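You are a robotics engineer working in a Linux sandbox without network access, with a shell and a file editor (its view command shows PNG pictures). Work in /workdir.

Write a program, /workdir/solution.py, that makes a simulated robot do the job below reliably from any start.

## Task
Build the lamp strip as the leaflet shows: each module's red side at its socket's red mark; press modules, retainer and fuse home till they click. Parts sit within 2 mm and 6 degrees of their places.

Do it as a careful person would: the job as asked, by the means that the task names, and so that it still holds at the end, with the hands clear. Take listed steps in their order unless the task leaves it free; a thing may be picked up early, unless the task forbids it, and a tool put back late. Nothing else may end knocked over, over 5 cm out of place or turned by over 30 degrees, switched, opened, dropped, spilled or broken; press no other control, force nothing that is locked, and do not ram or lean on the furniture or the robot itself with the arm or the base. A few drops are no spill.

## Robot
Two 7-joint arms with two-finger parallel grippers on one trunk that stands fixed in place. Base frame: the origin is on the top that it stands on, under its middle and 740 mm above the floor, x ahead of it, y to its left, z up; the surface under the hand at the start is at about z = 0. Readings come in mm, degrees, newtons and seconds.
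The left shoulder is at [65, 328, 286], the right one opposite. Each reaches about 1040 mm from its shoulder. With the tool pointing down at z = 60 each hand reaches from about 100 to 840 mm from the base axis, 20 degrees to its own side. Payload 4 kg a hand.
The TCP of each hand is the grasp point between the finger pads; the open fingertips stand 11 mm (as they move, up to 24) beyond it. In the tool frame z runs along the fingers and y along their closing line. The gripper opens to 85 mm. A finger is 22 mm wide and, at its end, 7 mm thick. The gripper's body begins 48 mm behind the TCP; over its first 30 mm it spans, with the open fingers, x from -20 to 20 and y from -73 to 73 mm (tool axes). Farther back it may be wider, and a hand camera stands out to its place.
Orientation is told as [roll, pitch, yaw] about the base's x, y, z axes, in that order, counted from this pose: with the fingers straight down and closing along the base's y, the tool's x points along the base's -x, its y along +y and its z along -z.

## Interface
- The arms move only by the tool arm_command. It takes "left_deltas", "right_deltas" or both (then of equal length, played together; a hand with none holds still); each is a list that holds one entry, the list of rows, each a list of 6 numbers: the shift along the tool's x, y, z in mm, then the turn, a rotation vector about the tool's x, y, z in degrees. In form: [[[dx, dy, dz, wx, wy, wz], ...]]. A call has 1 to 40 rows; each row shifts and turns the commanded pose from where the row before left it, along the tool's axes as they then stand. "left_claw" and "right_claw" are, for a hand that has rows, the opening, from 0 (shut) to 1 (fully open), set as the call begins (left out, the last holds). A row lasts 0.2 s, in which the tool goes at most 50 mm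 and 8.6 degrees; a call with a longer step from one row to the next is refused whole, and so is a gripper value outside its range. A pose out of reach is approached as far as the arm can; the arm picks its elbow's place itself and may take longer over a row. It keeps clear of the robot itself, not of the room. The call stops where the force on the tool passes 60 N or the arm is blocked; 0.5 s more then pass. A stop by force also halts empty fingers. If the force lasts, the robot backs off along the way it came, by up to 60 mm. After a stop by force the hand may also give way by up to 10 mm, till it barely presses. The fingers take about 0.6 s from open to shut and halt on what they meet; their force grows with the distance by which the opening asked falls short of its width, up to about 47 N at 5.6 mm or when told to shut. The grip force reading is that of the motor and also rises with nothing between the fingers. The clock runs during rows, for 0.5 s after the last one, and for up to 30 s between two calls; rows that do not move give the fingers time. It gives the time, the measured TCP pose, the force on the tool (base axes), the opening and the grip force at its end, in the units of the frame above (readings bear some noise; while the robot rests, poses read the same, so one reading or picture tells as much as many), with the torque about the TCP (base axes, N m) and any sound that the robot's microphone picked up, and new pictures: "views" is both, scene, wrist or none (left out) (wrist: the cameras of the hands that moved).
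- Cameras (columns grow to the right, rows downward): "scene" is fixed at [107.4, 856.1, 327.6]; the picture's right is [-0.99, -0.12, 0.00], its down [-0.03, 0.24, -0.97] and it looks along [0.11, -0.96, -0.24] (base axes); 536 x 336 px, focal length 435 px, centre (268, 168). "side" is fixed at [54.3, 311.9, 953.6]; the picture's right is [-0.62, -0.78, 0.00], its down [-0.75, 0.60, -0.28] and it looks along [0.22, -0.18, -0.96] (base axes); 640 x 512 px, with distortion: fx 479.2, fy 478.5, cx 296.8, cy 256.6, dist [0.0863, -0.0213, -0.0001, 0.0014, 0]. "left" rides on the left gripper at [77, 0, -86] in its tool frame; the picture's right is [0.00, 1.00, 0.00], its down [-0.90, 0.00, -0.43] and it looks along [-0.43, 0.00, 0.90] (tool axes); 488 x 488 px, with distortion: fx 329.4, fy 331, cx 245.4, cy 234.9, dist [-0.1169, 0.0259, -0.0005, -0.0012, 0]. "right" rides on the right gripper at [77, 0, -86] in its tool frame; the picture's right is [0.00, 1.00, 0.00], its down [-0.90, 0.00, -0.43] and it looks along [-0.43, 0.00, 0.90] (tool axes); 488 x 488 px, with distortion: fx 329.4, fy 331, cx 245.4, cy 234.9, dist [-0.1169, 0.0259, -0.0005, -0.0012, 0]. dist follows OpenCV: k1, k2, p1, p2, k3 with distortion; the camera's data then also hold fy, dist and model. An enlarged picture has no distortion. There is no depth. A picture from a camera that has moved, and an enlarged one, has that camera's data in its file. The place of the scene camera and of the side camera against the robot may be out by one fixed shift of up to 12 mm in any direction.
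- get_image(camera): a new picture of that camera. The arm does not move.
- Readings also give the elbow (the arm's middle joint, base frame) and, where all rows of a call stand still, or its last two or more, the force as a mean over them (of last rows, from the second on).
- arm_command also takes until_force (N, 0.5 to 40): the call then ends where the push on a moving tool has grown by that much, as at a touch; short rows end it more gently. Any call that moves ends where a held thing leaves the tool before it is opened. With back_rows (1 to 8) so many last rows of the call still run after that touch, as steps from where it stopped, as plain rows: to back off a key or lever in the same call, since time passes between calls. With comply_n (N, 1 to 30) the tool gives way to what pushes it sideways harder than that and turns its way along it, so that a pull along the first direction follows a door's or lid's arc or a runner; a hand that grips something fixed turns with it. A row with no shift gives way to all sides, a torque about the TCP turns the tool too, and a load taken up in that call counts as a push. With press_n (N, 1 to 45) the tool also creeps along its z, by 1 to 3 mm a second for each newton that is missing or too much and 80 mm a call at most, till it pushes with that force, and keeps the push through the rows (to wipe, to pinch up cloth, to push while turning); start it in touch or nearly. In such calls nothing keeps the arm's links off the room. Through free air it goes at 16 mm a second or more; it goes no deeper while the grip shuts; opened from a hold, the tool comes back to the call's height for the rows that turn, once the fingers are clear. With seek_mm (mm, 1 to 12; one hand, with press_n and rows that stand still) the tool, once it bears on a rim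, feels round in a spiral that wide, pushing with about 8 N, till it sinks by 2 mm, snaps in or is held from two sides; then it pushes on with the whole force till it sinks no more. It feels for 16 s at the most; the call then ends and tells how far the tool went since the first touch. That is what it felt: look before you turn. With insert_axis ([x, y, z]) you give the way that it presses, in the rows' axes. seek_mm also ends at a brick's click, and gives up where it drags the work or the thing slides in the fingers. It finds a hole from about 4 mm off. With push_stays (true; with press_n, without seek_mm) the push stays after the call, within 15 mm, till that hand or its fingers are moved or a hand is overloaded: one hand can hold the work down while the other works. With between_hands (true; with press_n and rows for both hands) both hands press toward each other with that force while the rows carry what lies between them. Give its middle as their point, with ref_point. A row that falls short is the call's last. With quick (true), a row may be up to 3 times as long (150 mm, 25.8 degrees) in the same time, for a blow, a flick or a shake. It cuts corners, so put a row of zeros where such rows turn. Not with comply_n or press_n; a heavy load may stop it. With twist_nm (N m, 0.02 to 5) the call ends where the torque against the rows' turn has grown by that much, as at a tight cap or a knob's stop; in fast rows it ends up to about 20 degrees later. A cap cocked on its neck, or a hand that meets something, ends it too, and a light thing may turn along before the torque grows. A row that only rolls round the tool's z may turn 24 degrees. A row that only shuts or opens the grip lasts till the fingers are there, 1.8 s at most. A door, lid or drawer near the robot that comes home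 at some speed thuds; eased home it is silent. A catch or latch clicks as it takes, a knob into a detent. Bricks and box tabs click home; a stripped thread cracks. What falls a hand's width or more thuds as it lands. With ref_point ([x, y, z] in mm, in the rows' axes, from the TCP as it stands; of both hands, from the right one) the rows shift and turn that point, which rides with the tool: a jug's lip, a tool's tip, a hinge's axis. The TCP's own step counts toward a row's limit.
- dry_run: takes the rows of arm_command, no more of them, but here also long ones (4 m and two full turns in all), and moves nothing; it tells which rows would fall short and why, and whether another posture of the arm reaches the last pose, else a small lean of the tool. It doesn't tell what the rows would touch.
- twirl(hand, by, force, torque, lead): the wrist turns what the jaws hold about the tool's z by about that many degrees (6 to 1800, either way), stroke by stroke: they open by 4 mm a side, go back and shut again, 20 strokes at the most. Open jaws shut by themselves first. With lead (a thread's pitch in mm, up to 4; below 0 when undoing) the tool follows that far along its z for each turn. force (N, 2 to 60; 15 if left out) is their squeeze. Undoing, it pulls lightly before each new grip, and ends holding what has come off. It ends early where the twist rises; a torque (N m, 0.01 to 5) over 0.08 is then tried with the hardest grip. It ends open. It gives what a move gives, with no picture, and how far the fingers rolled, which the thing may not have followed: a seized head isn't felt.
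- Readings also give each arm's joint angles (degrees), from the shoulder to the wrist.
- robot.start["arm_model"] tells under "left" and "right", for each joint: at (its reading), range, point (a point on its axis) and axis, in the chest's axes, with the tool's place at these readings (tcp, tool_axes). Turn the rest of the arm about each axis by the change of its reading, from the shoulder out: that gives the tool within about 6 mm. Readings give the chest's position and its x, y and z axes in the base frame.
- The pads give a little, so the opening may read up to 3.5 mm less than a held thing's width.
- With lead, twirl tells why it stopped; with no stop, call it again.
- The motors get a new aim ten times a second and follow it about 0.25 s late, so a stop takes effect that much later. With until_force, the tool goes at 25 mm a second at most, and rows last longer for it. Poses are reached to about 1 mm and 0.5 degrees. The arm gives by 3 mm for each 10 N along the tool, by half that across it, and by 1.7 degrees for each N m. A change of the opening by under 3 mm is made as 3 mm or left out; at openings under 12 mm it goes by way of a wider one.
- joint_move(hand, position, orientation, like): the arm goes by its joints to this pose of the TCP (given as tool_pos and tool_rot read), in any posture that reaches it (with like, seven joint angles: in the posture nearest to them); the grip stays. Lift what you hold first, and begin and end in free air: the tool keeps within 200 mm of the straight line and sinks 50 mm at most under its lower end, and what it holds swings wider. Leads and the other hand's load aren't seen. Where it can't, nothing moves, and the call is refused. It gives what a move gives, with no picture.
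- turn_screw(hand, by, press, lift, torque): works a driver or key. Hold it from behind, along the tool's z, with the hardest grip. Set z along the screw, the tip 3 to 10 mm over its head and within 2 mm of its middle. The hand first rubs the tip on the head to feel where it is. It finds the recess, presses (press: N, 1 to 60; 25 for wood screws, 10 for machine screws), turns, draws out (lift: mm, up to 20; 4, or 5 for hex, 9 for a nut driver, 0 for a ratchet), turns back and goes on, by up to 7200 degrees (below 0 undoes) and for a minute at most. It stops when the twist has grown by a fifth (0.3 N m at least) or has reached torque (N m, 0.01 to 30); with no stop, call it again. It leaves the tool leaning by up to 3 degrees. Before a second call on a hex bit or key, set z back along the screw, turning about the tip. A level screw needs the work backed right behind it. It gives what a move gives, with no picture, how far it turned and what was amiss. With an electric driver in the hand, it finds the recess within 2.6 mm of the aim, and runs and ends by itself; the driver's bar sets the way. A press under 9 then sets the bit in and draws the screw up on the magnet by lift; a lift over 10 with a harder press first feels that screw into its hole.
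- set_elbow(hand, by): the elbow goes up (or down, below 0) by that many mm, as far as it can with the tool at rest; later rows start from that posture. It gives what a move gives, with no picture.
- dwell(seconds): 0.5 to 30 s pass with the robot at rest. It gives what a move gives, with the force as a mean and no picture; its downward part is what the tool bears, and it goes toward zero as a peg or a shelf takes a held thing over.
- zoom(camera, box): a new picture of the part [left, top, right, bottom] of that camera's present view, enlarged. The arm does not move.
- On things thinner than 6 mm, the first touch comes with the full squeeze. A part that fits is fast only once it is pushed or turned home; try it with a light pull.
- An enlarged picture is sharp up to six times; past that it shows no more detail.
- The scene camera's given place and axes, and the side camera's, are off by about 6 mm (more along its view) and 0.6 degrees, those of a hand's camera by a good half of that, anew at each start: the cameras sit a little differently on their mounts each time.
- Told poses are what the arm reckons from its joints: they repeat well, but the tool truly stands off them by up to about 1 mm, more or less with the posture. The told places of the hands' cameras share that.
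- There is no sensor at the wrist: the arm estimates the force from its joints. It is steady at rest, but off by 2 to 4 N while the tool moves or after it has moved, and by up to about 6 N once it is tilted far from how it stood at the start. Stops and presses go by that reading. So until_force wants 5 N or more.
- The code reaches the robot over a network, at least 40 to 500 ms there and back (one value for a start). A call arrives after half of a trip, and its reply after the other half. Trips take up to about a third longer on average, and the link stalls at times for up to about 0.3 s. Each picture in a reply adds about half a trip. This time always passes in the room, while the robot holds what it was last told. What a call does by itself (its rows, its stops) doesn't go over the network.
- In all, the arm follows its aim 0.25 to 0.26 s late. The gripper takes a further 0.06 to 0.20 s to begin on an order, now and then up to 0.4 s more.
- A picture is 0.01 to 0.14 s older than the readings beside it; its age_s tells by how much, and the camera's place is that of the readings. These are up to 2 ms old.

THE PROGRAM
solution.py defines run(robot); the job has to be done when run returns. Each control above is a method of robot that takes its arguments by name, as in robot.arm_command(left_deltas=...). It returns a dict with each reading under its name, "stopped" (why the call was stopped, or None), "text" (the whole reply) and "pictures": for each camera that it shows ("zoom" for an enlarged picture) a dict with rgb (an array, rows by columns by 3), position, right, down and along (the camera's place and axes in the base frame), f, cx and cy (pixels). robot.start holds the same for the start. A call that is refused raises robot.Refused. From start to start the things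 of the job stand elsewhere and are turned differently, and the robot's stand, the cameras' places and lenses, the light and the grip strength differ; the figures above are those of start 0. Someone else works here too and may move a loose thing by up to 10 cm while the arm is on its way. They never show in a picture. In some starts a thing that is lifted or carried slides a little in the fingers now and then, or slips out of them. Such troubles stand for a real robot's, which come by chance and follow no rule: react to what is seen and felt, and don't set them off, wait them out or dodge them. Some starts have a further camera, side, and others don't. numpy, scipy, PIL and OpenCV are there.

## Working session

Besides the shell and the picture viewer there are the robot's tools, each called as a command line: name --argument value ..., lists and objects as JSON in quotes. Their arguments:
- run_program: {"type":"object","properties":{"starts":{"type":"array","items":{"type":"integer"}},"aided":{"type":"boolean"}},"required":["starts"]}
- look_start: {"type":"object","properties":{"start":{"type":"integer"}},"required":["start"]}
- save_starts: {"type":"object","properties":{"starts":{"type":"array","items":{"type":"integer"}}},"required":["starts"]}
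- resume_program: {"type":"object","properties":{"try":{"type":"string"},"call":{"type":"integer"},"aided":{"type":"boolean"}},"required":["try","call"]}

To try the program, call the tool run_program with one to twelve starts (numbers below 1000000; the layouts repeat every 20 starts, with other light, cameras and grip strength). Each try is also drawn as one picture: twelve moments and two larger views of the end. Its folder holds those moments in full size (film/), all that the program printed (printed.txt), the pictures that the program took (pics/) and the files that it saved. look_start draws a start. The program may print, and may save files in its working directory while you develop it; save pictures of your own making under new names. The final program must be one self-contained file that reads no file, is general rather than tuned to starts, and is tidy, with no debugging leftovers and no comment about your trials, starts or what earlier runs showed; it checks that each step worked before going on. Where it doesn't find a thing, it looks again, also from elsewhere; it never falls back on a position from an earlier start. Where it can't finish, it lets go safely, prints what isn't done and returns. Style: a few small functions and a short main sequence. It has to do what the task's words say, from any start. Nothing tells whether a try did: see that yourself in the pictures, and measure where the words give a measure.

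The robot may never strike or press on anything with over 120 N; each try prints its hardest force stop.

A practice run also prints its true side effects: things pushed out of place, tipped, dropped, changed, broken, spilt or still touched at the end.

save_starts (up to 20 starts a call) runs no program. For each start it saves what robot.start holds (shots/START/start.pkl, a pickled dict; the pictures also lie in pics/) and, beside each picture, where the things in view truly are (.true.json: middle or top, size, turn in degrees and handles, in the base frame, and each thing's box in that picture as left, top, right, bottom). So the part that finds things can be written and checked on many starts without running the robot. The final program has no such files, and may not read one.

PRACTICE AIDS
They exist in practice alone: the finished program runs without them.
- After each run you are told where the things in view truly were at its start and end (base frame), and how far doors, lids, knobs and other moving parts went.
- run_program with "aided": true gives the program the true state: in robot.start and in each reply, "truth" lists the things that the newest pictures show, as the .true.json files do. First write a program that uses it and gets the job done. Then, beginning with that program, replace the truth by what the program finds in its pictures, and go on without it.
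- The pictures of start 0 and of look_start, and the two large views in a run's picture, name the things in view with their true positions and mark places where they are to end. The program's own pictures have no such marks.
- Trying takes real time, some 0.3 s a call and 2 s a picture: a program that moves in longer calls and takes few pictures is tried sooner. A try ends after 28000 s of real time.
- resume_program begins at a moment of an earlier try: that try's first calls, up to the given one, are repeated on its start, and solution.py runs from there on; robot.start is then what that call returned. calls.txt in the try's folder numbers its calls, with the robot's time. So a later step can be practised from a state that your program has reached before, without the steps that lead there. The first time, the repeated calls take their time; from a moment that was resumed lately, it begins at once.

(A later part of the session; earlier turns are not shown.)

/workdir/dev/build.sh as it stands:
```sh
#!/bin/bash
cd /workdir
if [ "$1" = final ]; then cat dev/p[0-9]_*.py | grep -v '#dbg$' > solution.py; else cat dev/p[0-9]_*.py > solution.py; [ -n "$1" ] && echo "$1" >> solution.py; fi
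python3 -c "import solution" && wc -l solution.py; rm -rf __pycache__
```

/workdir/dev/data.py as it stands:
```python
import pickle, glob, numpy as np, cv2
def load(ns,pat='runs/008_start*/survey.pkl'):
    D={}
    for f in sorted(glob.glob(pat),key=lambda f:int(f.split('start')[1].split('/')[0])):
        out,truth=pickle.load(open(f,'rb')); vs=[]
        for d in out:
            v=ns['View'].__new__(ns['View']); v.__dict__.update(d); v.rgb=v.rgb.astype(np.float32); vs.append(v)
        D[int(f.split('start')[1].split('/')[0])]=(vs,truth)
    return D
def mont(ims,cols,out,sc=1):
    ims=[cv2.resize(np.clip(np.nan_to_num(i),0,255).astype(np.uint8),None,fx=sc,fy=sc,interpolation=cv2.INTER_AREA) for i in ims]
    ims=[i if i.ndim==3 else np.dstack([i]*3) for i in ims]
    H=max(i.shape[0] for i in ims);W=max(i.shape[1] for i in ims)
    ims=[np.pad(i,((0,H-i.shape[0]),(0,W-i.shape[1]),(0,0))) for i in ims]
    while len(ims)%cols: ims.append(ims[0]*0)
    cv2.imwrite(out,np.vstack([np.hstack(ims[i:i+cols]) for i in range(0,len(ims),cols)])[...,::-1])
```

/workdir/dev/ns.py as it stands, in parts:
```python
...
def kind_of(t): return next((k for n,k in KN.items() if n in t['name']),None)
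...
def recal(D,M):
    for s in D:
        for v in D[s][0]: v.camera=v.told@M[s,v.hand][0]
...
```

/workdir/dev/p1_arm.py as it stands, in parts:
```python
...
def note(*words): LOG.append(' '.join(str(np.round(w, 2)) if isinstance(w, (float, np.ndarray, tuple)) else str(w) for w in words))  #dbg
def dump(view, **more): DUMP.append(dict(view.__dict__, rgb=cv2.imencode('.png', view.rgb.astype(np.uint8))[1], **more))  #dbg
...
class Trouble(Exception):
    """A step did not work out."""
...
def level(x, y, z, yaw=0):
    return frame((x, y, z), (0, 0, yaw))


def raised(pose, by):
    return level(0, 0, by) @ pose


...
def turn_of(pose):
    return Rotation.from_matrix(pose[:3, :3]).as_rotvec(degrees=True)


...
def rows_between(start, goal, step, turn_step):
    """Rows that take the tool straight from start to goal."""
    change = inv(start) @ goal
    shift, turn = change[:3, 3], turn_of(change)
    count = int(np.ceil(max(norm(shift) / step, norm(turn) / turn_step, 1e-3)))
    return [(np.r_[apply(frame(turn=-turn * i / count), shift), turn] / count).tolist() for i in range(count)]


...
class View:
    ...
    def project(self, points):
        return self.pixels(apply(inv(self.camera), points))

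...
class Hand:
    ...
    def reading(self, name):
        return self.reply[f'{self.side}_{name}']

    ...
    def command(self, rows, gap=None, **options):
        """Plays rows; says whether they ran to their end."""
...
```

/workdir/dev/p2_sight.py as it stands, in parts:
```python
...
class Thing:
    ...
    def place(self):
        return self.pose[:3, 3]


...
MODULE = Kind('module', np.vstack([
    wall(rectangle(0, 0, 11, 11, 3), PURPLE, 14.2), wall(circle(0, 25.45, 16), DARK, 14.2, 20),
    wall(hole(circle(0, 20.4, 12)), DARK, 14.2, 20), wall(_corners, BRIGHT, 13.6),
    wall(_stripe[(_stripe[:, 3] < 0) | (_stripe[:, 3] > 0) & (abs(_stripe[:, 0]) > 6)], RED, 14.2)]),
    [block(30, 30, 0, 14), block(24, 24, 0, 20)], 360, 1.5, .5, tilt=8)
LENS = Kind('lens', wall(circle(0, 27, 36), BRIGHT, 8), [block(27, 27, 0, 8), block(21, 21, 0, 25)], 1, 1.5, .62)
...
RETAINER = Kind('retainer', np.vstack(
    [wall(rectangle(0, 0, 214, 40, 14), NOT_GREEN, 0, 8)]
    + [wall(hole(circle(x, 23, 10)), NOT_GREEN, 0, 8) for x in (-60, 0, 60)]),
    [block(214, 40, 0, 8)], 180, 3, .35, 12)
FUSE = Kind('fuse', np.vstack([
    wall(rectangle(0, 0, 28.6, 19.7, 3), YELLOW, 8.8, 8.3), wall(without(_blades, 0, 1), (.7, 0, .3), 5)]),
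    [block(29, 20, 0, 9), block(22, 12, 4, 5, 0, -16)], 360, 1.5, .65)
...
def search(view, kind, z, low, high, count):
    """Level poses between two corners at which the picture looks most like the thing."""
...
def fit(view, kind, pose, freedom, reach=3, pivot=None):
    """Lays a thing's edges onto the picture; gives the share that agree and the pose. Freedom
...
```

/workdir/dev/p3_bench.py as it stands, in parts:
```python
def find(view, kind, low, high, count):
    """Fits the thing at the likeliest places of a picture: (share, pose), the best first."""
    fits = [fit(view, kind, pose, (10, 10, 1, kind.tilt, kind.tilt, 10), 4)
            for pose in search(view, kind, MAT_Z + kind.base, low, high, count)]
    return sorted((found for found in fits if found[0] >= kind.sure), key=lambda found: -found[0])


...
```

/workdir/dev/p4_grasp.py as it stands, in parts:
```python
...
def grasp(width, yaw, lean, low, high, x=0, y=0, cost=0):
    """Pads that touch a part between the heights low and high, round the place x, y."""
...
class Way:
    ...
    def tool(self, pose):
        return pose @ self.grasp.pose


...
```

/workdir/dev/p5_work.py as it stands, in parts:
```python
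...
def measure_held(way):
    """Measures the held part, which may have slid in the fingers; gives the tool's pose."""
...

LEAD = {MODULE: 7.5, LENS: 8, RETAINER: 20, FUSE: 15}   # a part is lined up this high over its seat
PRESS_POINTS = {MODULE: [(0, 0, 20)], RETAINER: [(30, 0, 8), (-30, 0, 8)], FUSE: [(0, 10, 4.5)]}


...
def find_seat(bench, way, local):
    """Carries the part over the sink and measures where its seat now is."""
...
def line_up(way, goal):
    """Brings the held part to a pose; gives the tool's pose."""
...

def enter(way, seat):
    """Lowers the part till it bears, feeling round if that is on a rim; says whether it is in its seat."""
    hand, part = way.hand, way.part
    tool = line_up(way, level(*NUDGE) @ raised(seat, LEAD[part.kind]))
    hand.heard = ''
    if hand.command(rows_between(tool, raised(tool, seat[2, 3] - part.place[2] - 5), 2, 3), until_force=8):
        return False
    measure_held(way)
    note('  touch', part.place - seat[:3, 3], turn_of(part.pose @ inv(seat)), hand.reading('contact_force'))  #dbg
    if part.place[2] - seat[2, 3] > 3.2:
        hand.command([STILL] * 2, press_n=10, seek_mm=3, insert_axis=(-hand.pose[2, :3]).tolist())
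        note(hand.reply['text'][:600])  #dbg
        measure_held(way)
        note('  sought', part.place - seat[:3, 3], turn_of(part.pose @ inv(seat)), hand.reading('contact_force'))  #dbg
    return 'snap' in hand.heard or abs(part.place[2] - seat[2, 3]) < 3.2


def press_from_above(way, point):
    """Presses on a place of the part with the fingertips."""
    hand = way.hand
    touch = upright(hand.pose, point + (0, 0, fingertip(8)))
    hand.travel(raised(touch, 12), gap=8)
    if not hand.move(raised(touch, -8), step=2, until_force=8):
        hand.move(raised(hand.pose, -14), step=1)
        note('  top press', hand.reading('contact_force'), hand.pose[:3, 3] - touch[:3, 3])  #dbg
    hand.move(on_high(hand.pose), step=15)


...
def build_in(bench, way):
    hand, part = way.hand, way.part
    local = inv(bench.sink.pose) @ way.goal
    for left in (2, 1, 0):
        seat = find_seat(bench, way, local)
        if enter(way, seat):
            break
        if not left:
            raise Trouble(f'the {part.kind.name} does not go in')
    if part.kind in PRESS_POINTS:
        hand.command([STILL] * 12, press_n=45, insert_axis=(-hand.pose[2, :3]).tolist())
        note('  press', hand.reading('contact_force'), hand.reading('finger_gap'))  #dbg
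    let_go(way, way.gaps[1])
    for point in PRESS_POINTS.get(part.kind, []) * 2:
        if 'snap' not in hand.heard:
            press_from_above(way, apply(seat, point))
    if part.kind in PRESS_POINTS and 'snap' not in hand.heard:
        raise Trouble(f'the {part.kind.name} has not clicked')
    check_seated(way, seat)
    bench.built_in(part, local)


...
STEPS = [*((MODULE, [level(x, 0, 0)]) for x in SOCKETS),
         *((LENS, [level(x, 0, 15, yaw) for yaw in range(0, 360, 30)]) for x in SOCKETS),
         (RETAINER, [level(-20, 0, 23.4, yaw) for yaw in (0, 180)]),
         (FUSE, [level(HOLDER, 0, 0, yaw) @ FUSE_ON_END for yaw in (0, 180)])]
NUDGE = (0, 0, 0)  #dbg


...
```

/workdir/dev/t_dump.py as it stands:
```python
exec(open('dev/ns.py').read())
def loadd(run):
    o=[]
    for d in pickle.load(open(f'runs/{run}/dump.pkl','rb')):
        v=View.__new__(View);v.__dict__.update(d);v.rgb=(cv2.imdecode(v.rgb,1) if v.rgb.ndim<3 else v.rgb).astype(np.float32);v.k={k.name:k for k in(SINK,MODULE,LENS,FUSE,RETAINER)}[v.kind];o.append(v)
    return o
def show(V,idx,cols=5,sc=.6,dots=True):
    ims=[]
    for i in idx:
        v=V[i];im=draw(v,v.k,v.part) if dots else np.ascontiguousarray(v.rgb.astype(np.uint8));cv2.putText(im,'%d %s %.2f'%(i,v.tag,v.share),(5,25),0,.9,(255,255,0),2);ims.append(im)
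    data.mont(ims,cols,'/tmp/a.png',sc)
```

```bash
cd /workdir; cat > /tmp/t.py <<'E'
exec(open('dev/ns.py').read())
D=data.load(globals());M=pickle.load(open('/tmp/M.pkl','rb'));recal(D,M)
for s,kind in((8,LENS),(10,FUSE)):
    V=[v for v in D[s][0] if v.tag=='wide']
    T=[t for t in D[s][1] if kind_of(t) is kind];print([t['centre'] for t in T])
    for v in V:
        print(v.tool[:3,3].round(),[v.project(np.array(t['centre'])).round() for t in T])
        for fz in(1,2,4):
            f=[fit(v,kind,p,(10,10,fz,.3,.3,10),4) for p in search(v,kind,6,(0,-480),(560,560),8)]
            print('   ',fz,[(round(a,2),b[:3,3].round().tolist()) for a,b in f if a>.5])
E
python3 /tmp/t.py | sed 's/np.float64//g; s/array//g'
```

```text
[[275.0, -89.0, 19.0], [311.0, -207.0, 19.0], [470.0, 38.0, 19.0]]
[286. -30. 328.] [([252., 213.]), ([227., 131.]), ([117., 302.])]
    1 [((1.0), [276.0, -88.0, 7.0]), ((0.92), [312.0, -205.0, 6.0])]
    2 [((1.0), [276.0, -88.0, 8.0]), ((0.92), [312.0, -206.0, 6.0]), ((0.69), [297.0, 238.0, 6.0])]
    4 [((1.0), [276.0, -88.0, 8.0]), ((0.83), [312.0, -206.0, 5.0]), ((0.69), [297.0, 239.0, 5.0])]
[287. 112. 326.] [([233., 394.]), ([258., 477.]), ([371., 306.])]
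    1 [((0.94), [274.0, -87.0, 6.0])]
    2 [((0.94), [274.0, -87.0, 6.0])]
    4 [((0.94), [274.0, -87.0, 5.0])]
[[469.0, 23.0, 11.0]]
[287. -29. 328.] [([126., 291.])]
    1 []
    2 []
    4 []
[290. 110. 326.] [([365., 312.])]
    1 []
    2 []
    4 []
```

```bash
cd /workdir; cat > /tmp/t.py <<'E'
exec(open('dev/ns.py').read())
D=data.load(globals());M=pickle.load(open('/tmp/M.pkl','rb'));recal(D,M)
data.mont([v.rgb for s in(8,10) for v in D[s][0] if v.tag=='wide'],2,'/tmp/a.png',.9)
E
python3 /tmp/t.py
```

```text
(no output)
```

View /tmp/a.png

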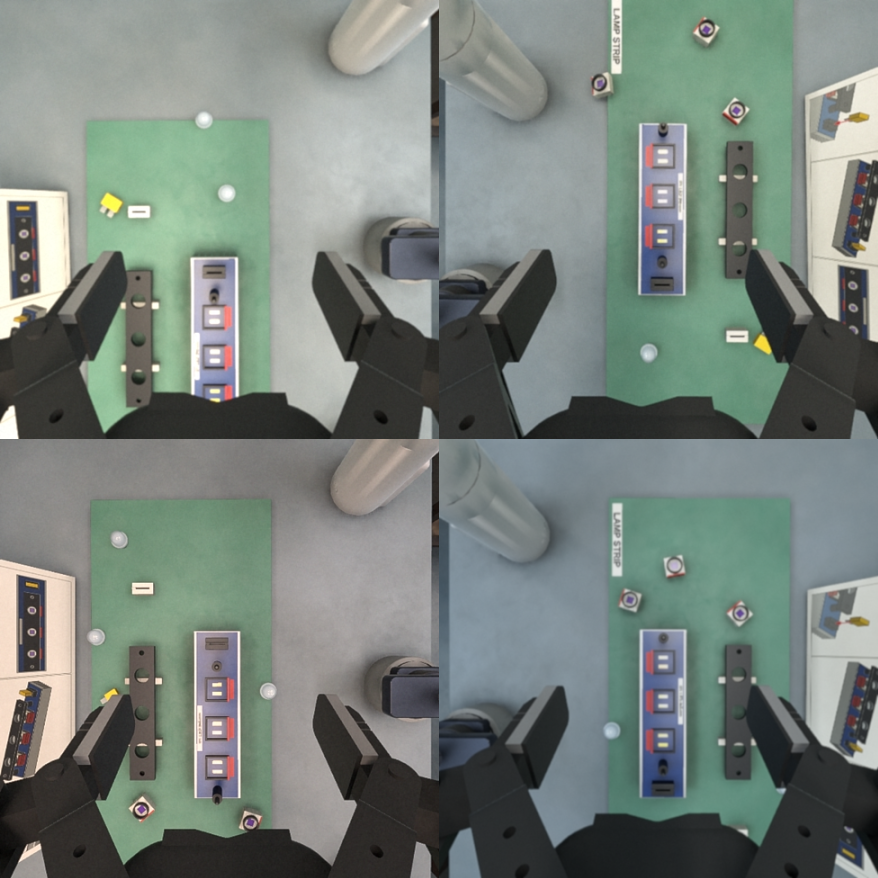

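```bash
cd /workdir; sed -i 's/(10, 10, 1, kind.tilt, kind.tilt, 10), 4)/(10, 10, 2, kind.tilt, kind.tilt, 10), 4)/' dev/p3_bench.py; dev/build.sh 'STEPS = STEPS[-1:]'
```

```text
982 solution.py
```

run_program --starts '[0,2,10,14]'

```text
start 0: the program ran to its end; ended at 977 s after 328 calls; force stops 0; side effects: none; picture: runs/012_start0/film.png
truly, at the start (base frame, mm): finned heat sink middle [245.0, 90.0, 40.0], turned -90.0 degrees; frosted lens middle [209.0, -243.0, 19.0], turned 52.0 degrees; frosted lens middle [381.0, -147.0, 19.0], turned 8.0 degrees; frosted lens middle [426.0, -9.0, 19.0], turned -58.0 degrees; white lamp module middle [170.0, 295.0, 16.0], turned 132.0 degrees; white lamp module middle [288.0, 364.0, 16.0], turned 86.0 degrees; white lamp module middle [385.0, 285.0, 16.0], turned -154.0 degrees; black lens retainer middle [365.0, 90.0, 22.0], turned -90.0 degrees; yellow blade fuse middle [443.0, -118.0, 11.0], turned 47.0 degrees; lamp strip leaflet middle [586.0, 71.0, 133.0], turned -89.0 degrees; lamp strip kit board middle [305.0, 90.0, 10.0], turned -90.0 degrees; beige work t-shirt middle [325.0, 686.0, 41.0], its own corners (two of the hem, then the upper outer ends) [[189.0, 730.0, 2.0], [325.0, 705.0, 1.0], [239.0, 609.0, 3.0], [255.0, 765.0, 1.0]], the middle of its top edge [464.0, 677.0, 9.0], 13% lying open
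truly, at the end (base frame, mm): finned heat sink middle [330.0, 226.0, 49.0], turned -105.0 degrees; frosted lens middle [209.0, -243.0, 19.0], turned 52.0 degrees; frosted lens middle [381.0, -147.0, 19.0], turned 8.0 degrees; frosted lens middle [426.0, -9.0, 19.0], turned -58.0 degrees; white lamp module middle [170.0, 295.0, 16.0], turned 132.0 degrees; white lamp module middle [277.0, 519.0, 10.0], turned 113.0 degrees; white lamp module middle [402.0, 259.0, 16.0], turned -147.0 degrees; black lens retainer middle [370.0, 92.0, 26.0], turned -90.0 degrees; yellow blade fuse middle [231.0, -86.0, 11.0], turned -136.0 degrees; lamp strip kit board middle [305.0, 90.0, 10.0], turned -90.0 degrees; lamp strip leaflet middle [586.0, 71.0, 133.0], turned -89.0 degrees
Trouble: the fuse does not go in
Trouble: the heat sink is no longer where it was
Trouble: the fuse does not go in
Trouble: the heat sink is no longer where it was
Trouble: the right hand did not arrive (None)
Trouble: the heat sink is no longer where it was
Not built in: fuse (the heat sink is no longer where it was)

start 2: the program ran to its end; ended at 636 s after 199 calls; force stops 0; side effects: none; picture: runs/012_start2/film.png
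truly, at the start (base frame, mm): finned heat sink middle [245.0, 90.0, 40.0], turned -90.0 degrees; frosted lens middle [54.0, -94.0, 13.0], turned -40.0 degrees; frosted lens middle [303.0, -190.0, 19.0], turned 178.0 degrees; frosted lens middle [309.0, 172.0, 19.0], turned -167.0 degrees; white lamp module middle [174.0, 193.0, 16.0], turned 85.0 degrees; white lamp module middle [210.0, 323.0, 16.0], turned -124.0 degrees; white lamp module middle [355.0, 307.0, 16.0], turned -58.0 degrees; black lens retainer middle [365.0, 90.0, 22.0], turned -90.0 degrees; yellow blade fuse middle [399.0, -100.0, 11.0], turned -86.0 degrees; lamp strip leaflet middle [589.0, 103.0, 133.0], turned -90.0 degrees; lamp strip kit board middle [305.0, 90.0, 10.0], turned -90.0 degrees
truly, at the end (base frame, mm): finned heat sink middle [161.0, -50.0, 40.0], turned -58.0 degrees; frosted lens middle [54.0, -94.0, 13.0], turned -40.0 degrees; frosted lens middle [303.0, -190.0, 19.0], turned 178.0 degrees; frosted lens middle [309.0, 172.0, 19.0], turned -167.0 degrees; white lamp module middle [174.0, 193.0, 16.0], turned 85.0 degrees; white lamp module middle [210.0, 323.0, 16.0], turned -124.0 degrees; white lamp module middle [355.0, 307.0, 16.0], turned -58.0 degrees; black lens retainer middle [365.0, 90.0, 22.0], turned -90.0 degrees; yellow blade fuse middle [175.0, -170.0, 22.0], turned -152.0 degrees; lamp strip kit board middle [305.0, 90.0, 10.0], turned -90.0 degrees; lamp strip leaflet middle [589.0, 103.0, 133.0], turned -90.0 degrees
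Trouble: the heat sink is no longer where it was
Trouble: the heat sink is no longer where it was
Trouble: no fuse is to be seen
Trouble: no fuse is to be seen
Trouble: no fuse is to be seen
Trouble: no fuse is to be seen
Not built in: fuse (no fuse is to be seen)

start 10: the program ran to its end; ended at 509 s after 137 calls; force stops 0; side effects: none; picture: runs/012_start10/film.png
truly, at the start (base frame, mm): finned heat sink middle [295.0, 40.0, 40.0], turned -90.0 degrees; frosted lens middle [212.0, 7.0, 19.0], turned 55.0 degrees; frosted lens middle [454.0, -240.0, 19.0], turned 171.0 degrees; frosted lens middle [492.0, -82.0, 19.0], turned -21.0 degrees; white lamp module middle [242.0, 218.0, 16.0], turned -108.0 degrees; white lamp module middle [313.0, 273.0, 16.0], turned 10.0 degrees; white lamp module middle [418.0, 197.0, 16.0], turned -139.0 degrees; black lens retainer middle [415.0, 40.0, 22.0], turned -90.0 degrees; yellow blade fuse middle [469.0, 23.0, 11.0], turned 34.0 degrees; lamp strip leaflet middle [629.0, 27.0, 133.0], turned -90.0 degrees; lamp strip kit board middle [355.0, 40.0, 10.0], turned -90.0 degrees
truly, at the end (base frame, mm): finned heat sink middle [510.0, 233.0, 46.0], turned -148.0 degrees; frosted lens middle [212.0, 7.0, 19.0], turned 55.0 degrees; frosted lens middle [454.0, -240.0, 19.0], turned 171.0 degrees; frosted lens middle [492.0, -82.0, 19.0], turned -21.0 degrees; white lamp module middle [242.0, 218.0, 16.0], turned -108.0 degrees; white lamp module middle [313.0, 273.0, 16.0], turned 10.0 degrees; white lamp module middle [504.0, 166.0, 16.0], turned -136.0 degrees; black lens retainer middle [428.0, 35.0, 22.0], turned -109.0 degrees; yellow blade fuse middle [461.0, 260.0, 22.0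], turned 148.0 degrees; lamp strip kit board middle [355.0, 40.0, 10.0], turned -90.0 degrees
Trouble: the heat sink is no longer where it was
Trouble: no fuse is to be seen
Trouble: no fuse is to be seen
Trouble: no fuse is to be seen
Trouble: no fuse is to be seen
Trouble: no fuse is to be seen
Not built in: fuse (no fuse is to be seen)

start 14: the program ran to its end; ended at 511 s after 136 calls; force stops 0; side effects: none; picture: runs/012_start14/film.png
truly, at the start (base frame, mm): finned heat sink middle [245.0, 140.0, 40.0], turned -90.0 degrees; frosted lens middle [166.0, 4.0, 19.0], turned -84.0 degrees; frosted lens middle [258.0, -206.0, 19.0], turned -100.0 degrees; frosted lens middle [246.0, -44.0, 19.0], turned -78.0 degrees; white lamp module middle [192.0, 333.0, 16.0], turned -11.0 degrees; white lamp module middle [298.0, 423.0, 16.0], turned 10.0 degrees; white lamp module middle [388.0, 361.0, 16.0], turned 69.0 degrees; black lens retainer middle [365.0, 140.0, 22.0], turned -90.0 degrees; yellow blade fuse middle [314.0, 58.0, 11.0], turned 3.0 degrees; lamp strip leaflet middle [571.0, 116.0, 133.0], turned -89.0 degrees; lamp strip kit board middle [305.0, 140.0, 10.0], turned -90.0 degrees; beige work t-shirt middle [325.0, 736.0, 41.0], its own corners (two of the hem, then the upper outer ends) [[189.0, 780.0, 2.0], [325.0, 755.0, 1.0], [239.0, 659.0, 3.0], [255.0, 815.0, 1.0]], the middle of its top edge [464.0, 727.0, 9.0], 13% lying open
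truly, at the end (base frame, mm): finned heat sink middle [221.0, -81.0, 40.0], turned -31.0 degrees; frosted lens middle [101.0, -71.0, 12.0], turned -49.0 degrees; frosted lens middle [258.0, -206.0, 19.0], turned -100.0 degrees; frosted lens middle [249.0, -39.0, 19.0], turned -80.0 degrees; white lamp module middle [192.0, 333.0, 16.0], turned -11.0 degrees; white lamp module middle [298.0, 423.0, 16.0], turned 10.0 degrees; white lamp module middle [388.0, 361.0, 16.0], turned 69.0 degrees; black lens retainer middle [365.0, 140.0, 22.0], turned -90.0 degrees; yellow blade fuse middle [332.0, -219.0, 9.0], turned 90.0 degrees; beige work t-shirt middle [325.0, 736.0, 41.0], its own corners (two of the hem, then the upper outer ends) [[189.0, 780.0, 2.0], [325.0, 755.0, 1.0], [239.0, 659.0, 3.0], [255.0, 815.0, 1.0]], the middle of its top edge [464.0, 727.0, 9.0], 13% lying open; lamp strip leaflet middle [571.0, 116.0, 133.0], turned -89.0 degrees; lamp strip kit board middle [305.0, 140.0, 10.0], turned -90.0 degrees
Trouble: the heat sink is no longer where it was
Trouble: no hand can take the fuse
Trouble: no hand can take the fuse
Trouble: no hand can take the fuse
Trouble: no hand can take the fuse
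Trouble: no hand can take the fuse
Not built in: fuse (no hand can take the fuse)
```

```bash
cd /workdir; grep -v -E "^(found|located heat sink.*moved [0-3]\.|mount)" runs/012_start10/log.txt | cut -c1-420 | head -60
```

```text
located heat sink 0.92 [295.8  38.2  36.3] -89.9 moved 4.64
located heat sink 0.92 [298.1  44.5  34.9] -90.0 moved 4.9
located heat sink 0.91 [299.7  40.   33.5] -90.0 moved 4.79
located heat sink 0.9 [293.6  41.2  33.4] -90.1 moved 6.26
way fuse False left cost 12.62 [43 43] [467.  20.   5.] [474. 267.   6.] lean 0 [ 37.  46.   0.  92.   0.  41. -69.] [  9.  39.   0. 112.  -0.  30.  -8.]
located fuse 1.0 [464.7  20.3   7. ] 122.5 moved 1.88
  hover 1.0 [2.   0.79] [465.07  20.21   6.95]
  hover 1.0 [0.86 0.59] [464.99  20.19   6.71]
  gap 28.8 50.6 [1.3, -1.2, 0.2]
  in hand 0.91 [ 0.58  0.03 -1.03] [ 0.03  0.06 -0.05]
     >> 199.8 stopped in row 4 (left hand): the force on the tool changed by as much as was asked []
way fuse True right cost 9.71 [43 43] [474. 267.   6.] [295. -73.  60.] lean 60 [  77.   72.    0.   65.   77.   60. -131.] [61. 45.  0. 97. 15. 67. 20.]
located fuse 1.0 [474.8 267.7   6.1] 89.5 moved 1.65
  hover 1.0 [1.97 0.57] [474.38 267.67   5.73]
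  hover 1.0 [0.75 0.26] [474.62 267.38   5.66]
  gap 28.8 51.0 [0.7, -4.5, 1.4]
  in hand 1.0 [ 0.05 -0.27 -0.56] [-0.03 -0.1   0.03]
  in hand 1.0 [-0.    0.01  0.01] [-0.04 -0.08  0.06]
  in hand 0.93 [0.02 0.19 0.04] [-0.01  0.05  0.01]
  miss [1.01 0.34 2.07] [-0.03 -0.13  0.1 ]
  in hand 0.89 [-0.01 -0.09 -0.03] [-0.01  0.02  0.  ]
  miss [0.07 0.07 0.17] [-0.11  0.36  0.1 ]
     >> 251.2 stopped in row 7 (right hand): the force on the tool changed by as much as was asked []
  in hand 0.73 [ 0.03 -0.07 -0.01] [-0.02 -0.    0.01]
  touch [0.32 0.27 8.78] [-0.04  0.33  0.1 ] [0.1, -0.7, 0.3]
clock: 269.6
left_tool_pos: [291.1, 629.6, 281.2]
left_tool_rot: [-0.4, 0.1, -127.8]
left_contact_force: [1.0, -1.7, -0.9]
left_mean force: [1.03, -1.76, -1.12]
left_wrist_torque: [0.35, 0.03, 0.01]
left_finger_gap: 42.8
left_grasp_force: 0.1
left_joint angles: [-16.6, 13.1, 44.4, 99.9, -9.3, 70.7, 11.1]
left_elbow: [154.2, 365.1, 695.1]
right_tool_pos: [293.1, -51.9, 78.0]
right_tool_rot: [0.4, -30.7, -91.4]
right_contact_force: [6.1, -4.8, 9.5]
right_mean force: [0.18, -1.13, 9.78]
right_wrist_torque: [0.26, -0.19, -0.02]
right_finger_gap: 28.8
right_grasp_force: 50.5
right_joint angles: [37
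  in hand 0.43 [ 1.46 -0.21  0.01] [-0.02 -0.   -0.02]
  sought [-1.25  0.28  4.81] [-0.76 -0.67 -0.91] [6.1, -4.8, 9.5]
TROUBLE the heat sink is no longer where it was at 272.7
     >> 282.9 stopped in row 3 (right hand): the force on the tool changed by as much as was asked []
TROUBLE no fuse is to be seen at 309.5
TROUBLE no fuse is to be seen at 360.2
TROUBLE no fuse is to be seen at 409.1
TROUBLE no fuse is to be seen at 459.5
TROUBLE no fuse is to be seen at 508.6
```

View /workdir/runs/012_start10/film.png

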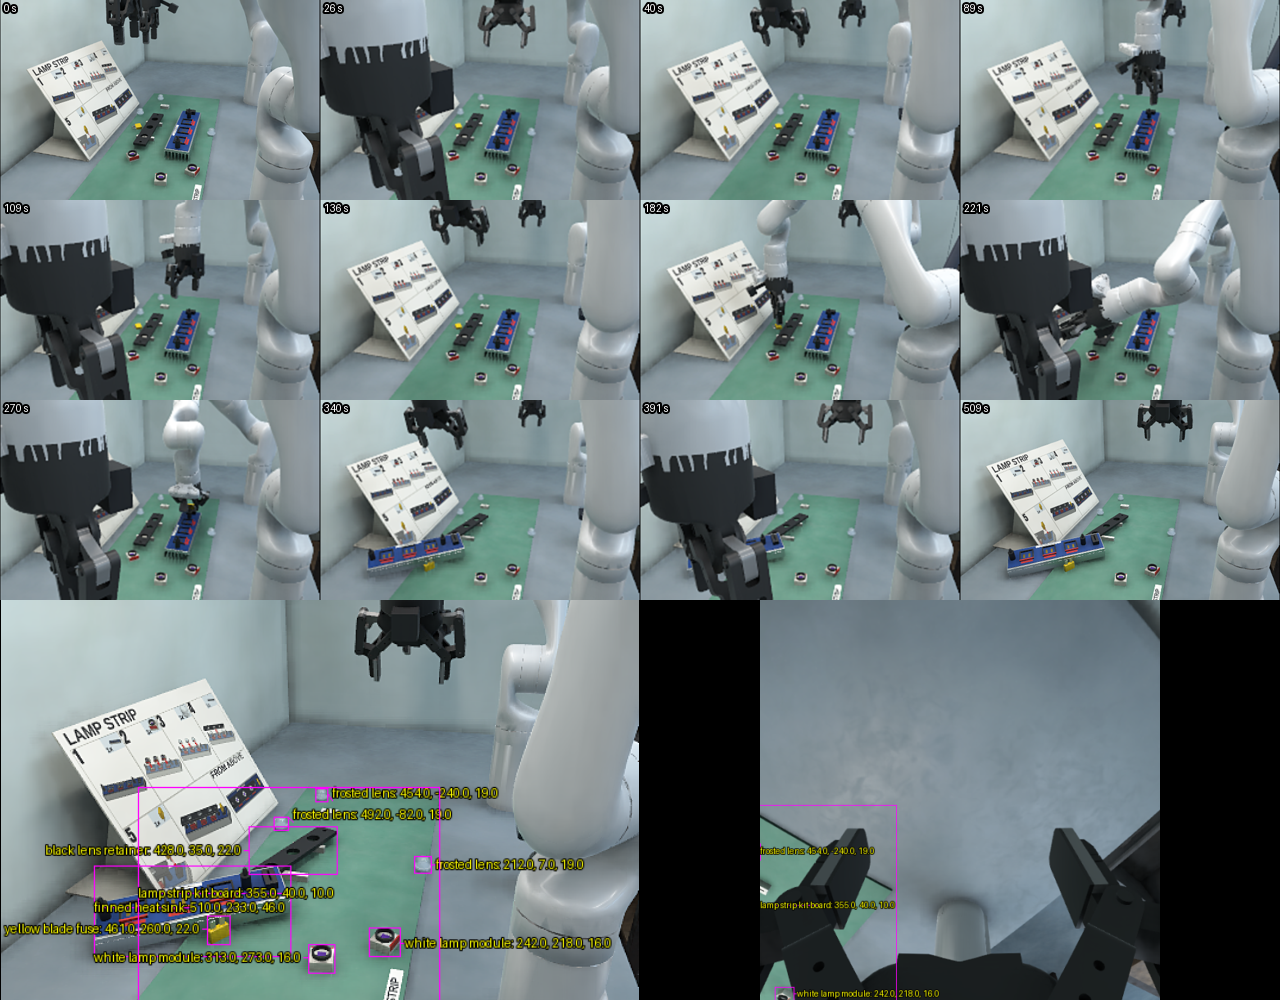

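```bash
cd /workdir; for s in 0 2 14; do echo == $s; grep -E "^(way|  touch|  sought|TROUBLE|  miss|  gap)|heard" runs/012_start$s/log.txt | cut -c1-200 | head -24; done; grep -v -E "^(found|mount)" runs/012_start10/log.txt | grep -n "located heat" | tail -3
```

```text
== 0
way fuse False left cost 12.31 [43 43] [ 441. -121.    6.] [ 239. -134.    6.] lean 0 [50. 54.  0. 73.  0. 52. 69.] [ 69.  45.   0.  96.  -0.  39. -69.]
  gap 28.8 46.6 [-1.4, -1.2, 1.8]
way fuse True left cost 9.93 [43 43] [ 239. -134.    6.] [246. -15.  60.] lean 60 [ 45.  77.   0.  53. -39.  99. 146.] [70. 50.  0. 83. 10. 75. 14.]
  gap 28.8 47.1 [1.2, 2.1, 3.5]
  miss [-0.9   1.59  2.4 ] [ 0.02 -0.36  0.21]
  miss [ 0.3  -0.59  0.09] [ 0.44  0.2  -0.31]
  miss [ 0.23 -0.47  0.03] [0.1  0.13 0.18]
  touch [ 0.16 -0.78  8.68] [-0.13  0.13  0.19] [-0.7, -1.8, 0.3]
  sought [-0.79 -2.41  6.33] [ 1.46 -0.1  -0.36] [-1.0, -2.7, 0.2]
  miss [-0.52  1.53  3.47] [ 0.52 -0.08 -0.15]
  miss [ 0.24 -1.02 -0.18] [-0.05 -0.18  0.34]
  miss [0.27 0.5  0.06] [-0.01  0.28 -0.14]
  touch [-0.26 -0.19  7.66] [-0.22  0.3  -0.12] [-0.1, 0.9, 0.5]
  sought [-0.06  4.62  5.32] [0.04 0.02 0.08] [-0.7, -1.1, 8.9]
  miss [-0.51 -1.46  3.99] [ 0.14 -0.13  0.07]
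  miss [-0.71  0.92 -0.24] [ 0.31 -0.16  0.09]
  miss [ 0.52 -0.35 -0.17] [0.41 0.31 0.07]
  miss [ 0.68 -0.31  0.84] [0.02 0.23 0.1 ]
  touch [-0.21 -1.17  8.03] [-0.22  0.24  0.08] [-2.0, -1.5, 0.5]
  sought [ 0.33 -3.35  5.41] [1.38 0.4  0.17] [0.5, -2.1, -0.7]
TROUBLE the fuse does not go in at 325.2
way fuse False left cost 13.08 [43 43] [ 236. -190.    4.] [377. 407.   6.] lean 0 [ 72.  50.   0.  83.   0.  47. -73.] [-14.  33.   0. 129.  -0.  18.  74.]
  gap 28.8 47.0 [-0.4, -1.8, 0.9]
way fuse True right cost 9.81 [43 43] [377. 407.   6.] [ 245. -123.   60.] lean 60 [ 47.  80.   0.  45. -72.  60. 115.] [ 59.  40.   0. 107.  10.  62.  11.]
== 2
way fuse False left cost 16.45 [46 46] [397. -94.   7.] [ 189. -178.    6.] lean 0 [ 52.  49.   0.  85.  -0.  46. -60.] [ 76.  48.   0.  89.  -0.  43. -16.]
  gap 32.0 57.6 [-0.1, 1.3, -0.5]
way fuse True left cost 9.39 [43 43] [ 189. -178.    6.] [245. -13.  61.] lean 60 [ 45.  65.   0.  88. -63.  70. 152.] [70. 50.  0. 83. 10. 76. 15.]
  gap 28.7 58.1 [-0.5, 1.1, -0.1]
  miss [-0.23  1.27  2.51] [-0.29  0.03 -0.15]
  miss [ 0.12 -0.03 -0.23] [-0.06  0.06 -0.17]
  touch [ 0.29 -1.59  7.93] [ 0.07  0.02 -0.19] [0.5, -0.1, -2.4]
  sought [-2.19 -3.21  5.61] [ 1.77 -0.19  0.72] [1.2, 1.2, -1.8]
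  miss [0.18 1.89 2.56] [0.18 0.11 0.09]
  miss [ 0.24  0.73 -0.04] [0.35 0.1  0.12]
  miss [-0.83 -0.71  0.04] [0.02 0.06 0.1 ]
  miss [ 0.41  0.33 -0.1 ] [ 0.2   0.04 -0.38]
  touch [ 0.59 -1.77  8.14] [-0.08  0.03 -0.39] [-0.1, 0.0, -2.1]
  sought [-1.37 -3.6   5.48] [ 0.08  0.54 -0.63] [-4.7, 3.4, 9.0]
TROUBLE the heat sink is no longer where it was at 288.4
way fuse False left cost 12.81 [43 43] [ 189. -177.    8.] [ 189. -180.    6.] lean 0 [76. 47.  0. 90. -0. 43. 75.] [ 76.  48.   0.  89.  -0.  43. -76.]
  gap 28.7 57.3 [-0.5, 0.3, 0.2]
way fuse True left cost 9.44 [43 43] [ 189. -180.    6.] [235. -85.  62.] lean 60 [ 107.   66.    0.   86.   61.   71. -151.] [75. 57.  0. 67. 10. 85. 16.]
  gap 28.7 57.8 [-1.4, -0.3, 0.1]
  miss [-0.19  0.83  3.49] [ 0.09  0.11 -0.13]
  miss [-0.34 -0.15  0.37] [ 0.17  0.11 -0.12]
  touch [ 0.19 -0.91  8.92] [ 0.06  0.06 -0.14] [0.1, -0.2, -2.2]
  sought [-0.18  1.19  5.55] [1.66 0.49 1.41] [0.0, -2.2, -1.3]
TROUBLE the heat sink is no longer where it was at 451.7
== 14
way fuse False left cost 11.91 [43 43] [307.  58.   6.] [ 329. -176.    6.] lean 0 [ 48.  35.   0. 121.  -0.  23. -49.] [ 62.  52.   0.  78.  -0.  50. -62.]
  gap 28.8 56.0 [-0.4, -0.4, 0.6]
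way fuse True left cost 10.85 [43 43] [ 329. -176.    6.] [244.  34.  59.] lean 60 [  91.   64.    0.   92.   76.   63. -153.] [69. 46.  0. 94. 12. 69. 14.]
  gap 28.8 55.5 [1.9, 2.8, 1.7]
  miss [-0.44 -0.21  2.7 ] [0.1  0.56 0.16]
  miss [ 0.25 -0.57  0.01] [0.14 0.08 0.13]
  miss [0.94 0.16 0.23] [ 0.14 -0.41 -0.35]
  miss [-0.31  0.39  0.03] [0.52 0.07 0.14]
  touch [-0.1  -0.78  7.81] [0.44 0.08 0.12] [0.2, 0.7, 1.1]
  sought [2.27 0.12 4.87] [-0.36  0.41  0.98] [-1.9, -7.5, 9.1]
TROUBLE the heat sink is no longer where it was at 265.1
TROUBLE no hand can take the fuse at 304.9
TROUBLE no hand can take the fuse at 355.1
TROUBLE no hand can take the fuse at 406.5
TROUBLE no hand can take the fuse at 456.6
TROUBLE no hand can take the fuse at 509.9
5:located heat sink 0.91 [299.7  40.   33.5] -90.0 moved 4.79
6:located heat sink 0.9 [293.6  41.2  33.4] -90.1 moved 6.26
20:located heat sink 0.51 [297.2  40.5  37. ] -90.4 moved 2.65
```

```bash
cd /workdir
python3 - <<'E'
s=open('dev/p5_work.py').read()
s=s.replace('''LEAD = {MODULE: 7.5, LENS: 8, RETAINER: 20, FUSE: 15}   # a part is lined up this high over its seat
''','''LEAD = {MODULE: 7.5, LENS: 8, RETAINER: 20, FUSE: 15}       # a part is lined up this high over its seat
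RIM = {MODULE: 3.2, LENS: 3.6, RETAINER: 6, FUSE: 10.7}     # if it bears higher than this, it has missed
''')
a=s.index("def enter(way, seat):");b=s.index("def press_from_above")
s=s[:a]+'''def enter(way, seat):
    """Lowers the part till it bears; says whether it has found its way in."""
    hand, part = way.hand, way.part
    tool = line_up(way, raised(seat, LEAD[part.kind]))
    hand.heard = ''
    if hand.command(rows_between(tool, raised(tool, seat[2, 3] - part.place[2] - 5), 2, 3), until_force=8):
        note('  no touch')  #dbg
        return False
    measure_held(way)
    note('  touch', part.place - seat[:3, 3], turn_of(part.pose @ inv(seat)), hand.reading('contact_force'))  #dbg
    return 'snap' in hand.heard or part.place[2] - seat[2, 3] < RIM[part.kind]


'''+s[b:]
s=s.replace('''    for left in (2, 1, 0):
        seat = find_seat(bench, way, local)
        if enter(way, seat):
            break
        if not left:
            raise Trouble(f'the {part.kind.name} does not go in')
''','''    for nudge in ((0, 0), (0, 0), (1.2, 0), (-1.2, 0), (0, 1), (0, -1)):
        seat = find_seat(bench, way, level(*nudge, 0) @ local)
        if enter(way, seat):
            break
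    else:
        raise Trouble(f'the {part.kind.name} does not go in')
''')
s=s.replace("NUDGE = (0, 0, 0)  #dbg\n","")
s=s.replace("""        note('  press', hand.reading('contact_force'), hand.reading('finger_gap'))  #dbg
""","""        note('  press', hand.reading('contact_force'), hand.reading('finger_gap'), (hand.pose @ inv(way.grasp.pose))[:3, 3] - seat[:3, 3])  #dbg
""")
open('dev/p5_work.py','w').write(s)
E
cat > /tmp/t.py <<'E'
exec(open('dev/t_dump.py').read())
W=[]
for r in('012_start0','012_start10','012_start14'):
    V=loadd(r);i=[i for i,v in enumerate(V) if v.tag=='locate' and v.kind=='heat sink'][6];W+=[V[i]];print(V[i].part[:3,3],turn_of(V[i].part))
show(W,range(3),3,.9)
E
python3 /tmp/t.py; dev/build.sh 'STEPS = STEPS[-1:]'
```

```text
[244.61  91.2   37.07] [  0.23   0.1  -89.74]
[297.18  40.49  37.01] [ -0.1    0.04 -90.38]
[245.25 139.52  39.37] [  0.08  -0.04 -89.86]
978 solution.py
```

View /tmp/a.png

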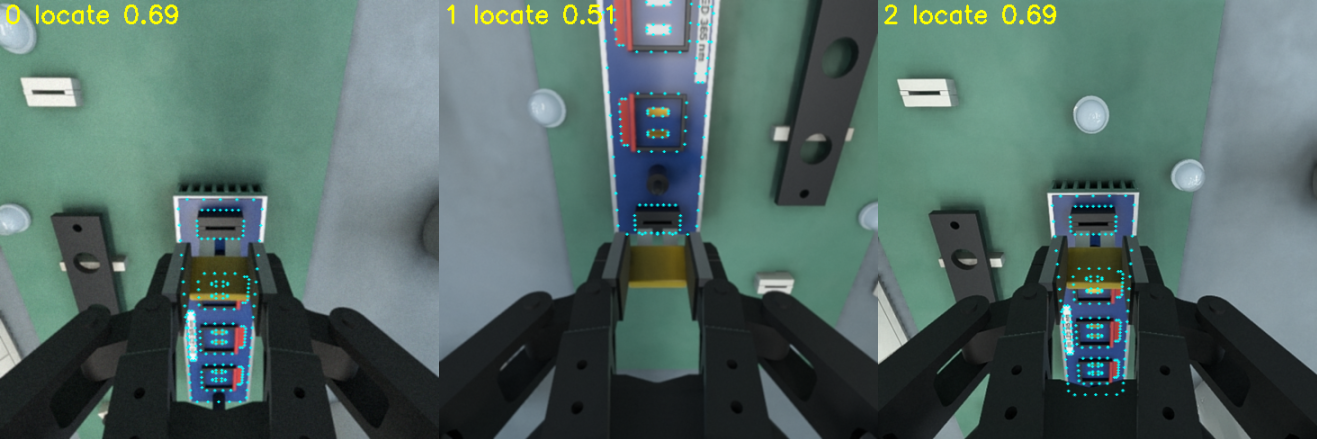

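run_program --starts '[0,2,10]'

```text
start 0: the program ran to its end; ended at 264 s after 88 calls; force stops 0; side effects: none; picture: runs/013_start0/film.png
truly, at the start (base frame, mm): finned heat sink middle [245.0, 90.0, 40.0], turned -90.0 degrees; frosted lens middle [209.0, -243.0, 19.0], turned 52.0 degrees; frosted lens middle [381.0, -147.0, 19.0], turned 8.0 degrees; frosted lens middle [426.0, -9.0, 19.0], turned -58.0 degrees; white lamp module middle [170.0, 295.0, 16.0], turned 132.0 degrees; white lamp module middle [288.0, 364.0, 16.0], turned 86.0 degrees; white lamp module middle [385.0, 285.0, 16.0], turned -154.0 degrees; black lens retainer middle [365.0, 90.0, 22.0], turned -90.0 degrees; yellow blade fuse middle [443.0, -118.0, 11.0], turned 47.0 degrees; lamp strip leaflet middle [586.0, 71.0, 133.0], turned -89.0 degrees; lamp strip kit board middle [305.0, 90.0, 10.0], turned -90.0 degrees; beige work t-shirt middle [325.0, 686.0, 41.0], its own corners (two of the hem, then the upper outer ends) [[189.0, 730.0, 2.0], [325.0, 705.0, 1.0], [239.0, 609.0, 3.0], [255.0, 765.0, 1.0]], the middle of its top edge [464.0, 677.0, 9.0], 13% lying open
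truly, at the end (base frame, mm): finned heat sink middle [245.0, 89.0, 40.0], turned -90.0 degrees; frosted lens middle [209.0, -243.0, 19.0], turned 52.0 degrees; frosted lens middle [381.0, -147.0, 19.0], turned 8.0 degrees; frosted lens middle [426.0, -9.0, 19.0], turned -58.0 degrees; white lamp module middle [170.0, 295.0, 16.0], turned 132.0 degrees; white lamp module middle [288.0, 364.0, 16.0], turned 86.0 degrees; white lamp module middle [385.0, 285.0, 16.0], turned -154.0 degrees; black lens retainer middle [365.0, 90.0, 22.0], turned -90.0 degrees; yellow blade fuse middle [245.0, -22.0, 55.0], turned -90.0 degrees; beige work t-shirt middle [325.0, 686.0, 41.0], its own corners (two of the hem, then the upper outer ends) [[189.0, 730.0, 2.0], [325.0, 705.0, 1.0], [239.0, 609.0, 3.0], [255.0, 765.0, 1.0]], the middle of its top edge [464.0, 677.0, 9.0], 13% lying open
The lamp strip is built.

start 2: the program ran to its end; ended at 253 s after 88 calls; force stops 0; side effects: none; picture: runs/013_start2/film.png
truly, at the start (base frame, mm): finned heat sink middle [245.0, 90.0, 40.0], turned -90.0 degrees; frosted lens middle [54.0, -94.0, 13.0], turned -40.0 degrees; frosted lens middle [303.0, -190.0, 19.0], turned 178.0 degrees; frosted lens middle [309.0, 172.0, 19.0], turned -167.0 degrees; white lamp module middle [174.0, 193.0, 16.0], turned 85.0 degrees; white lamp module middle [210.0, 323.0, 16.0], turned -124.0 degrees; white lamp module middle [355.0, 307.0, 16.0], turned -58.0 degrees; black lens retainer middle [365.0, 90.0, 22.0], turned -90.0 degrees; yellow blade fuse middle [399.0, -100.0, 11.0], turned -86.0 degrees; lamp strip leaflet middle [589.0, 103.0, 133.0], turned -90.0 degrees; lamp strip kit board middle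 [305.0, 90.0, 10.0], turned -90.0 degrees
truly, at the end (base frame, mm): finned heat sink middle [245.0, 90.0, 40.0], turned -90.0 degrees; frosted lens middle [54.0, -94.0, 13.0], turned -40.0 degrees; frosted lens middle [303.0, -190.0, 19.0], turned 178.0 degrees; frosted lens middle [309.0, 172.0, 19.0], turned -167.0 degrees; white lamp module middle [174.0, 193.0, 16.0], turned 85.0 degrees; white lamp module middle [210.0, 323.0, 16.0], turned -124.0 degrees; white lamp module middle [355.0, 307.0, 16.0], turned -58.0 degrees; black lens retainer middle [365.0, 90.0, 22.0], turned -90.0 degrees; yellow blade fuse middle [245.0, -20.0, 55.0], turned -90.0 degrees; beige work t-shirt middle [325.0, 686.0, 41.0], its own corners (two of the hem, then the upper outer ends) [[189.0, 730.0, 2.0], [325.0, 705.0, 1.0], [239.0, 609.0, 3.0], [255.0, 765.0, 1.0]], the middle of its top edge [464.0, 677.0, 9.0], 13% lying open
The lamp strip is built.

start 10: the program ran to its end; ended at 270 s after 89 calls; force stops 0; side effects: none; picture: runs/013_start10/film.png
truly, at the start (base frame, mm): finned heat sink middle [295.0, 40.0, 40.0], turned -90.0 degrees; frosted lens middle [212.0, 7.0, 19.0], turned 55.0 degrees; frosted lens middle [454.0, -240.0, 19.0], turned 171.0 degrees; frosted lens middle [492.0, -82.0, 19.0], turned -21.0 degrees; white lamp module middle [242.0, 218.0, 16.0], turned -108.0 degrees; white lamp module middle [313.0, 273.0, 16.0], turned 10.0 degrees; white lamp module middle [418.0, 197.0, 16.0], turned -139.0 degrees; black lens retainer middle [415.0, 40.0, 22.0], turned -90.0 degrees; yellow blade fuse middle [469.0, 23.0, 11.0], turned 34.0 degrees; lamp strip leaflet middle [629.0, 27.0, 133.0], turned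 -90.0 degrees; lamp strip kit board middle [355.0, 40.0, 10.0], turned -90.0 degrees
truly, at the end (base frame, mm): finned heat sink middle [295.0, 40.0, 40.0], turned -90.0 degrees; frosted lens middle [212.0, 7.0, 19.0], turned 55.0 degrees; frosted lens middle [454.0, -240.0, 19.0], turned 171.0 degrees; frosted lens middle [492.0, -82.0, 19.0], turned -21.0 degrees; white lamp module middle [242.0, 218.0, 16.0], turned -108.0 degrees; white lamp module middle [313.0, 273.0, 16.0], turned 10.0 degrees; white lamp module middle [418.0, 197.0, 16.0], turned -139.0 degrees; black lens retainer middle [415.0, 40.0, 22.0], turned -90.0 degrees; yellow blade fuse middle [295.0, -70.0, 55.0], turned 89.0 degrees; beige work t-shirt middle [375.0, 636.0, 41.0], its own corners (two of the hem, then the upper outer ends) [[239.0, 680.0, 2.0], [375.0, 655.0, 1.0], [289.0, 559.0, 3.0], [305.0, 715.0, 1.0]], the middle of its top edge [515.0, 627.0, 9.0], 13% lying open
The lamp strip is built.
```

```bash
cd /workdir; for s in 0 2 10; do echo == $s; grep -E "^(  touch|  press|  top|  after|TROUBLE)|heard" runs/013_start$s/log.txt | cut -c1-200 | head -24; done; dev/build.sh
```

```text
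== 0
  touch [-0.04 -1.19  8.5 ] [ 0.08 -0.13  0.06] [0.9, -1.3, 2.0]
     >> 253.6 None ['heard: snap']
  press [-3.3, 4.5, 45.3] 28.8 [ 0.88 -3.21 -0.12]
  after 0.28 [-0.27 -0.02  0.74] [ 0.4 -0.5  0.2]
== 2
  touch [ 0.47 -0.77  8.7 ] [-0.01 -0.11 -0.07] [-0.7, -0.2, -1.9]
     >> 242.3 None ['heard: snap']
  press [-3.6, 3.8, 44.1] 28.7 [ 1.14 -2.2  -2.05]
  after 0.33 [0.15 0.5  1.06] [ 0.7 -0.5 -0.1]
== 10
  touch [-0.02 -0.11  9.64] [ 0.17 -0.04 -0.31] [-0.5, -1.7, -0.2]
     >> 258.7 None ['heard: snap']
  press [-4.4, -6.4, 46.2] 28.8 [-0.83  0.6   1.24]
  after 0.42 [0.22 1.79 1.19] [ 0.9 -1.3  0.2]
977 solution.py
```

```bash
cd /workdir; python3 - <<'E'
s=open('dev/p5_work.py').read()
s=s.replace('''    if hand.command(rows_between(tool, raised(tool, seat[2, 3] - part.place[2] - 5), 2, 3), until_force=8):
        note('  no touch')  #dbg
        return False
''','''    down = rows_between(tool, raised(tool, seat[2, 3] - part.place[2] - 8), 2, 3)
    if hand.command(down, until_force=16 if part.kind is FUSE else 8):
        note('  no touch')  #dbg
        return 'snap' in hand.heard
''')
open('dev/p5_work.py','w').write(s)
E
dev/build.sh
cat > dev/sum.sh <<'E'
#!/bin/bash
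# one line per part
for d in "$@"; do echo "== $d"; python3 - "$d" <<'P'
import sys,re
out=[]
for l in open(sys.argv[1]+'/log.txt'):
    l=re.sub(r'\s+',' ',l.strip()).replace('[ ','[').replace(' ]',']')
    if l.startswith('way'): w=l.split();out.append('\n%s%s %s c%s'%(w[1][:3],'' if w[2]=='True' else '-shift',w[3][0],w[5]))
    elif l.startswith('touch'): out.append('T'+l.split(']')[0].split()[-1])
    elif l.startswith('in hand'):
        v=[float(x) for x in l.split('[')[1].split(']')[0].split()]
        if max(map(abs,v))>2 or float(l.split()[2])<.4: out.append('slid(%s %s)'%(l.split()[2],v))
    elif l.startswith('after'): out.append('A'+l[6:])
    elif l.startswith(('TROUBLE','top press','no touch','gap ')) and not re.match(r'gap \S+ \S+',l): out.append('<'+l[:70]+'>')
    elif l.startswith('>>') and ('heard' in l or 'changed by' not in l): out.append('snap' if "None ['heard: snap']" in l else '{'+l[3:110]+'}')
print(' '.join(out).strip())
P
done
E
chmod +x dev/sum.sh
```

```text
978 solution.py
```

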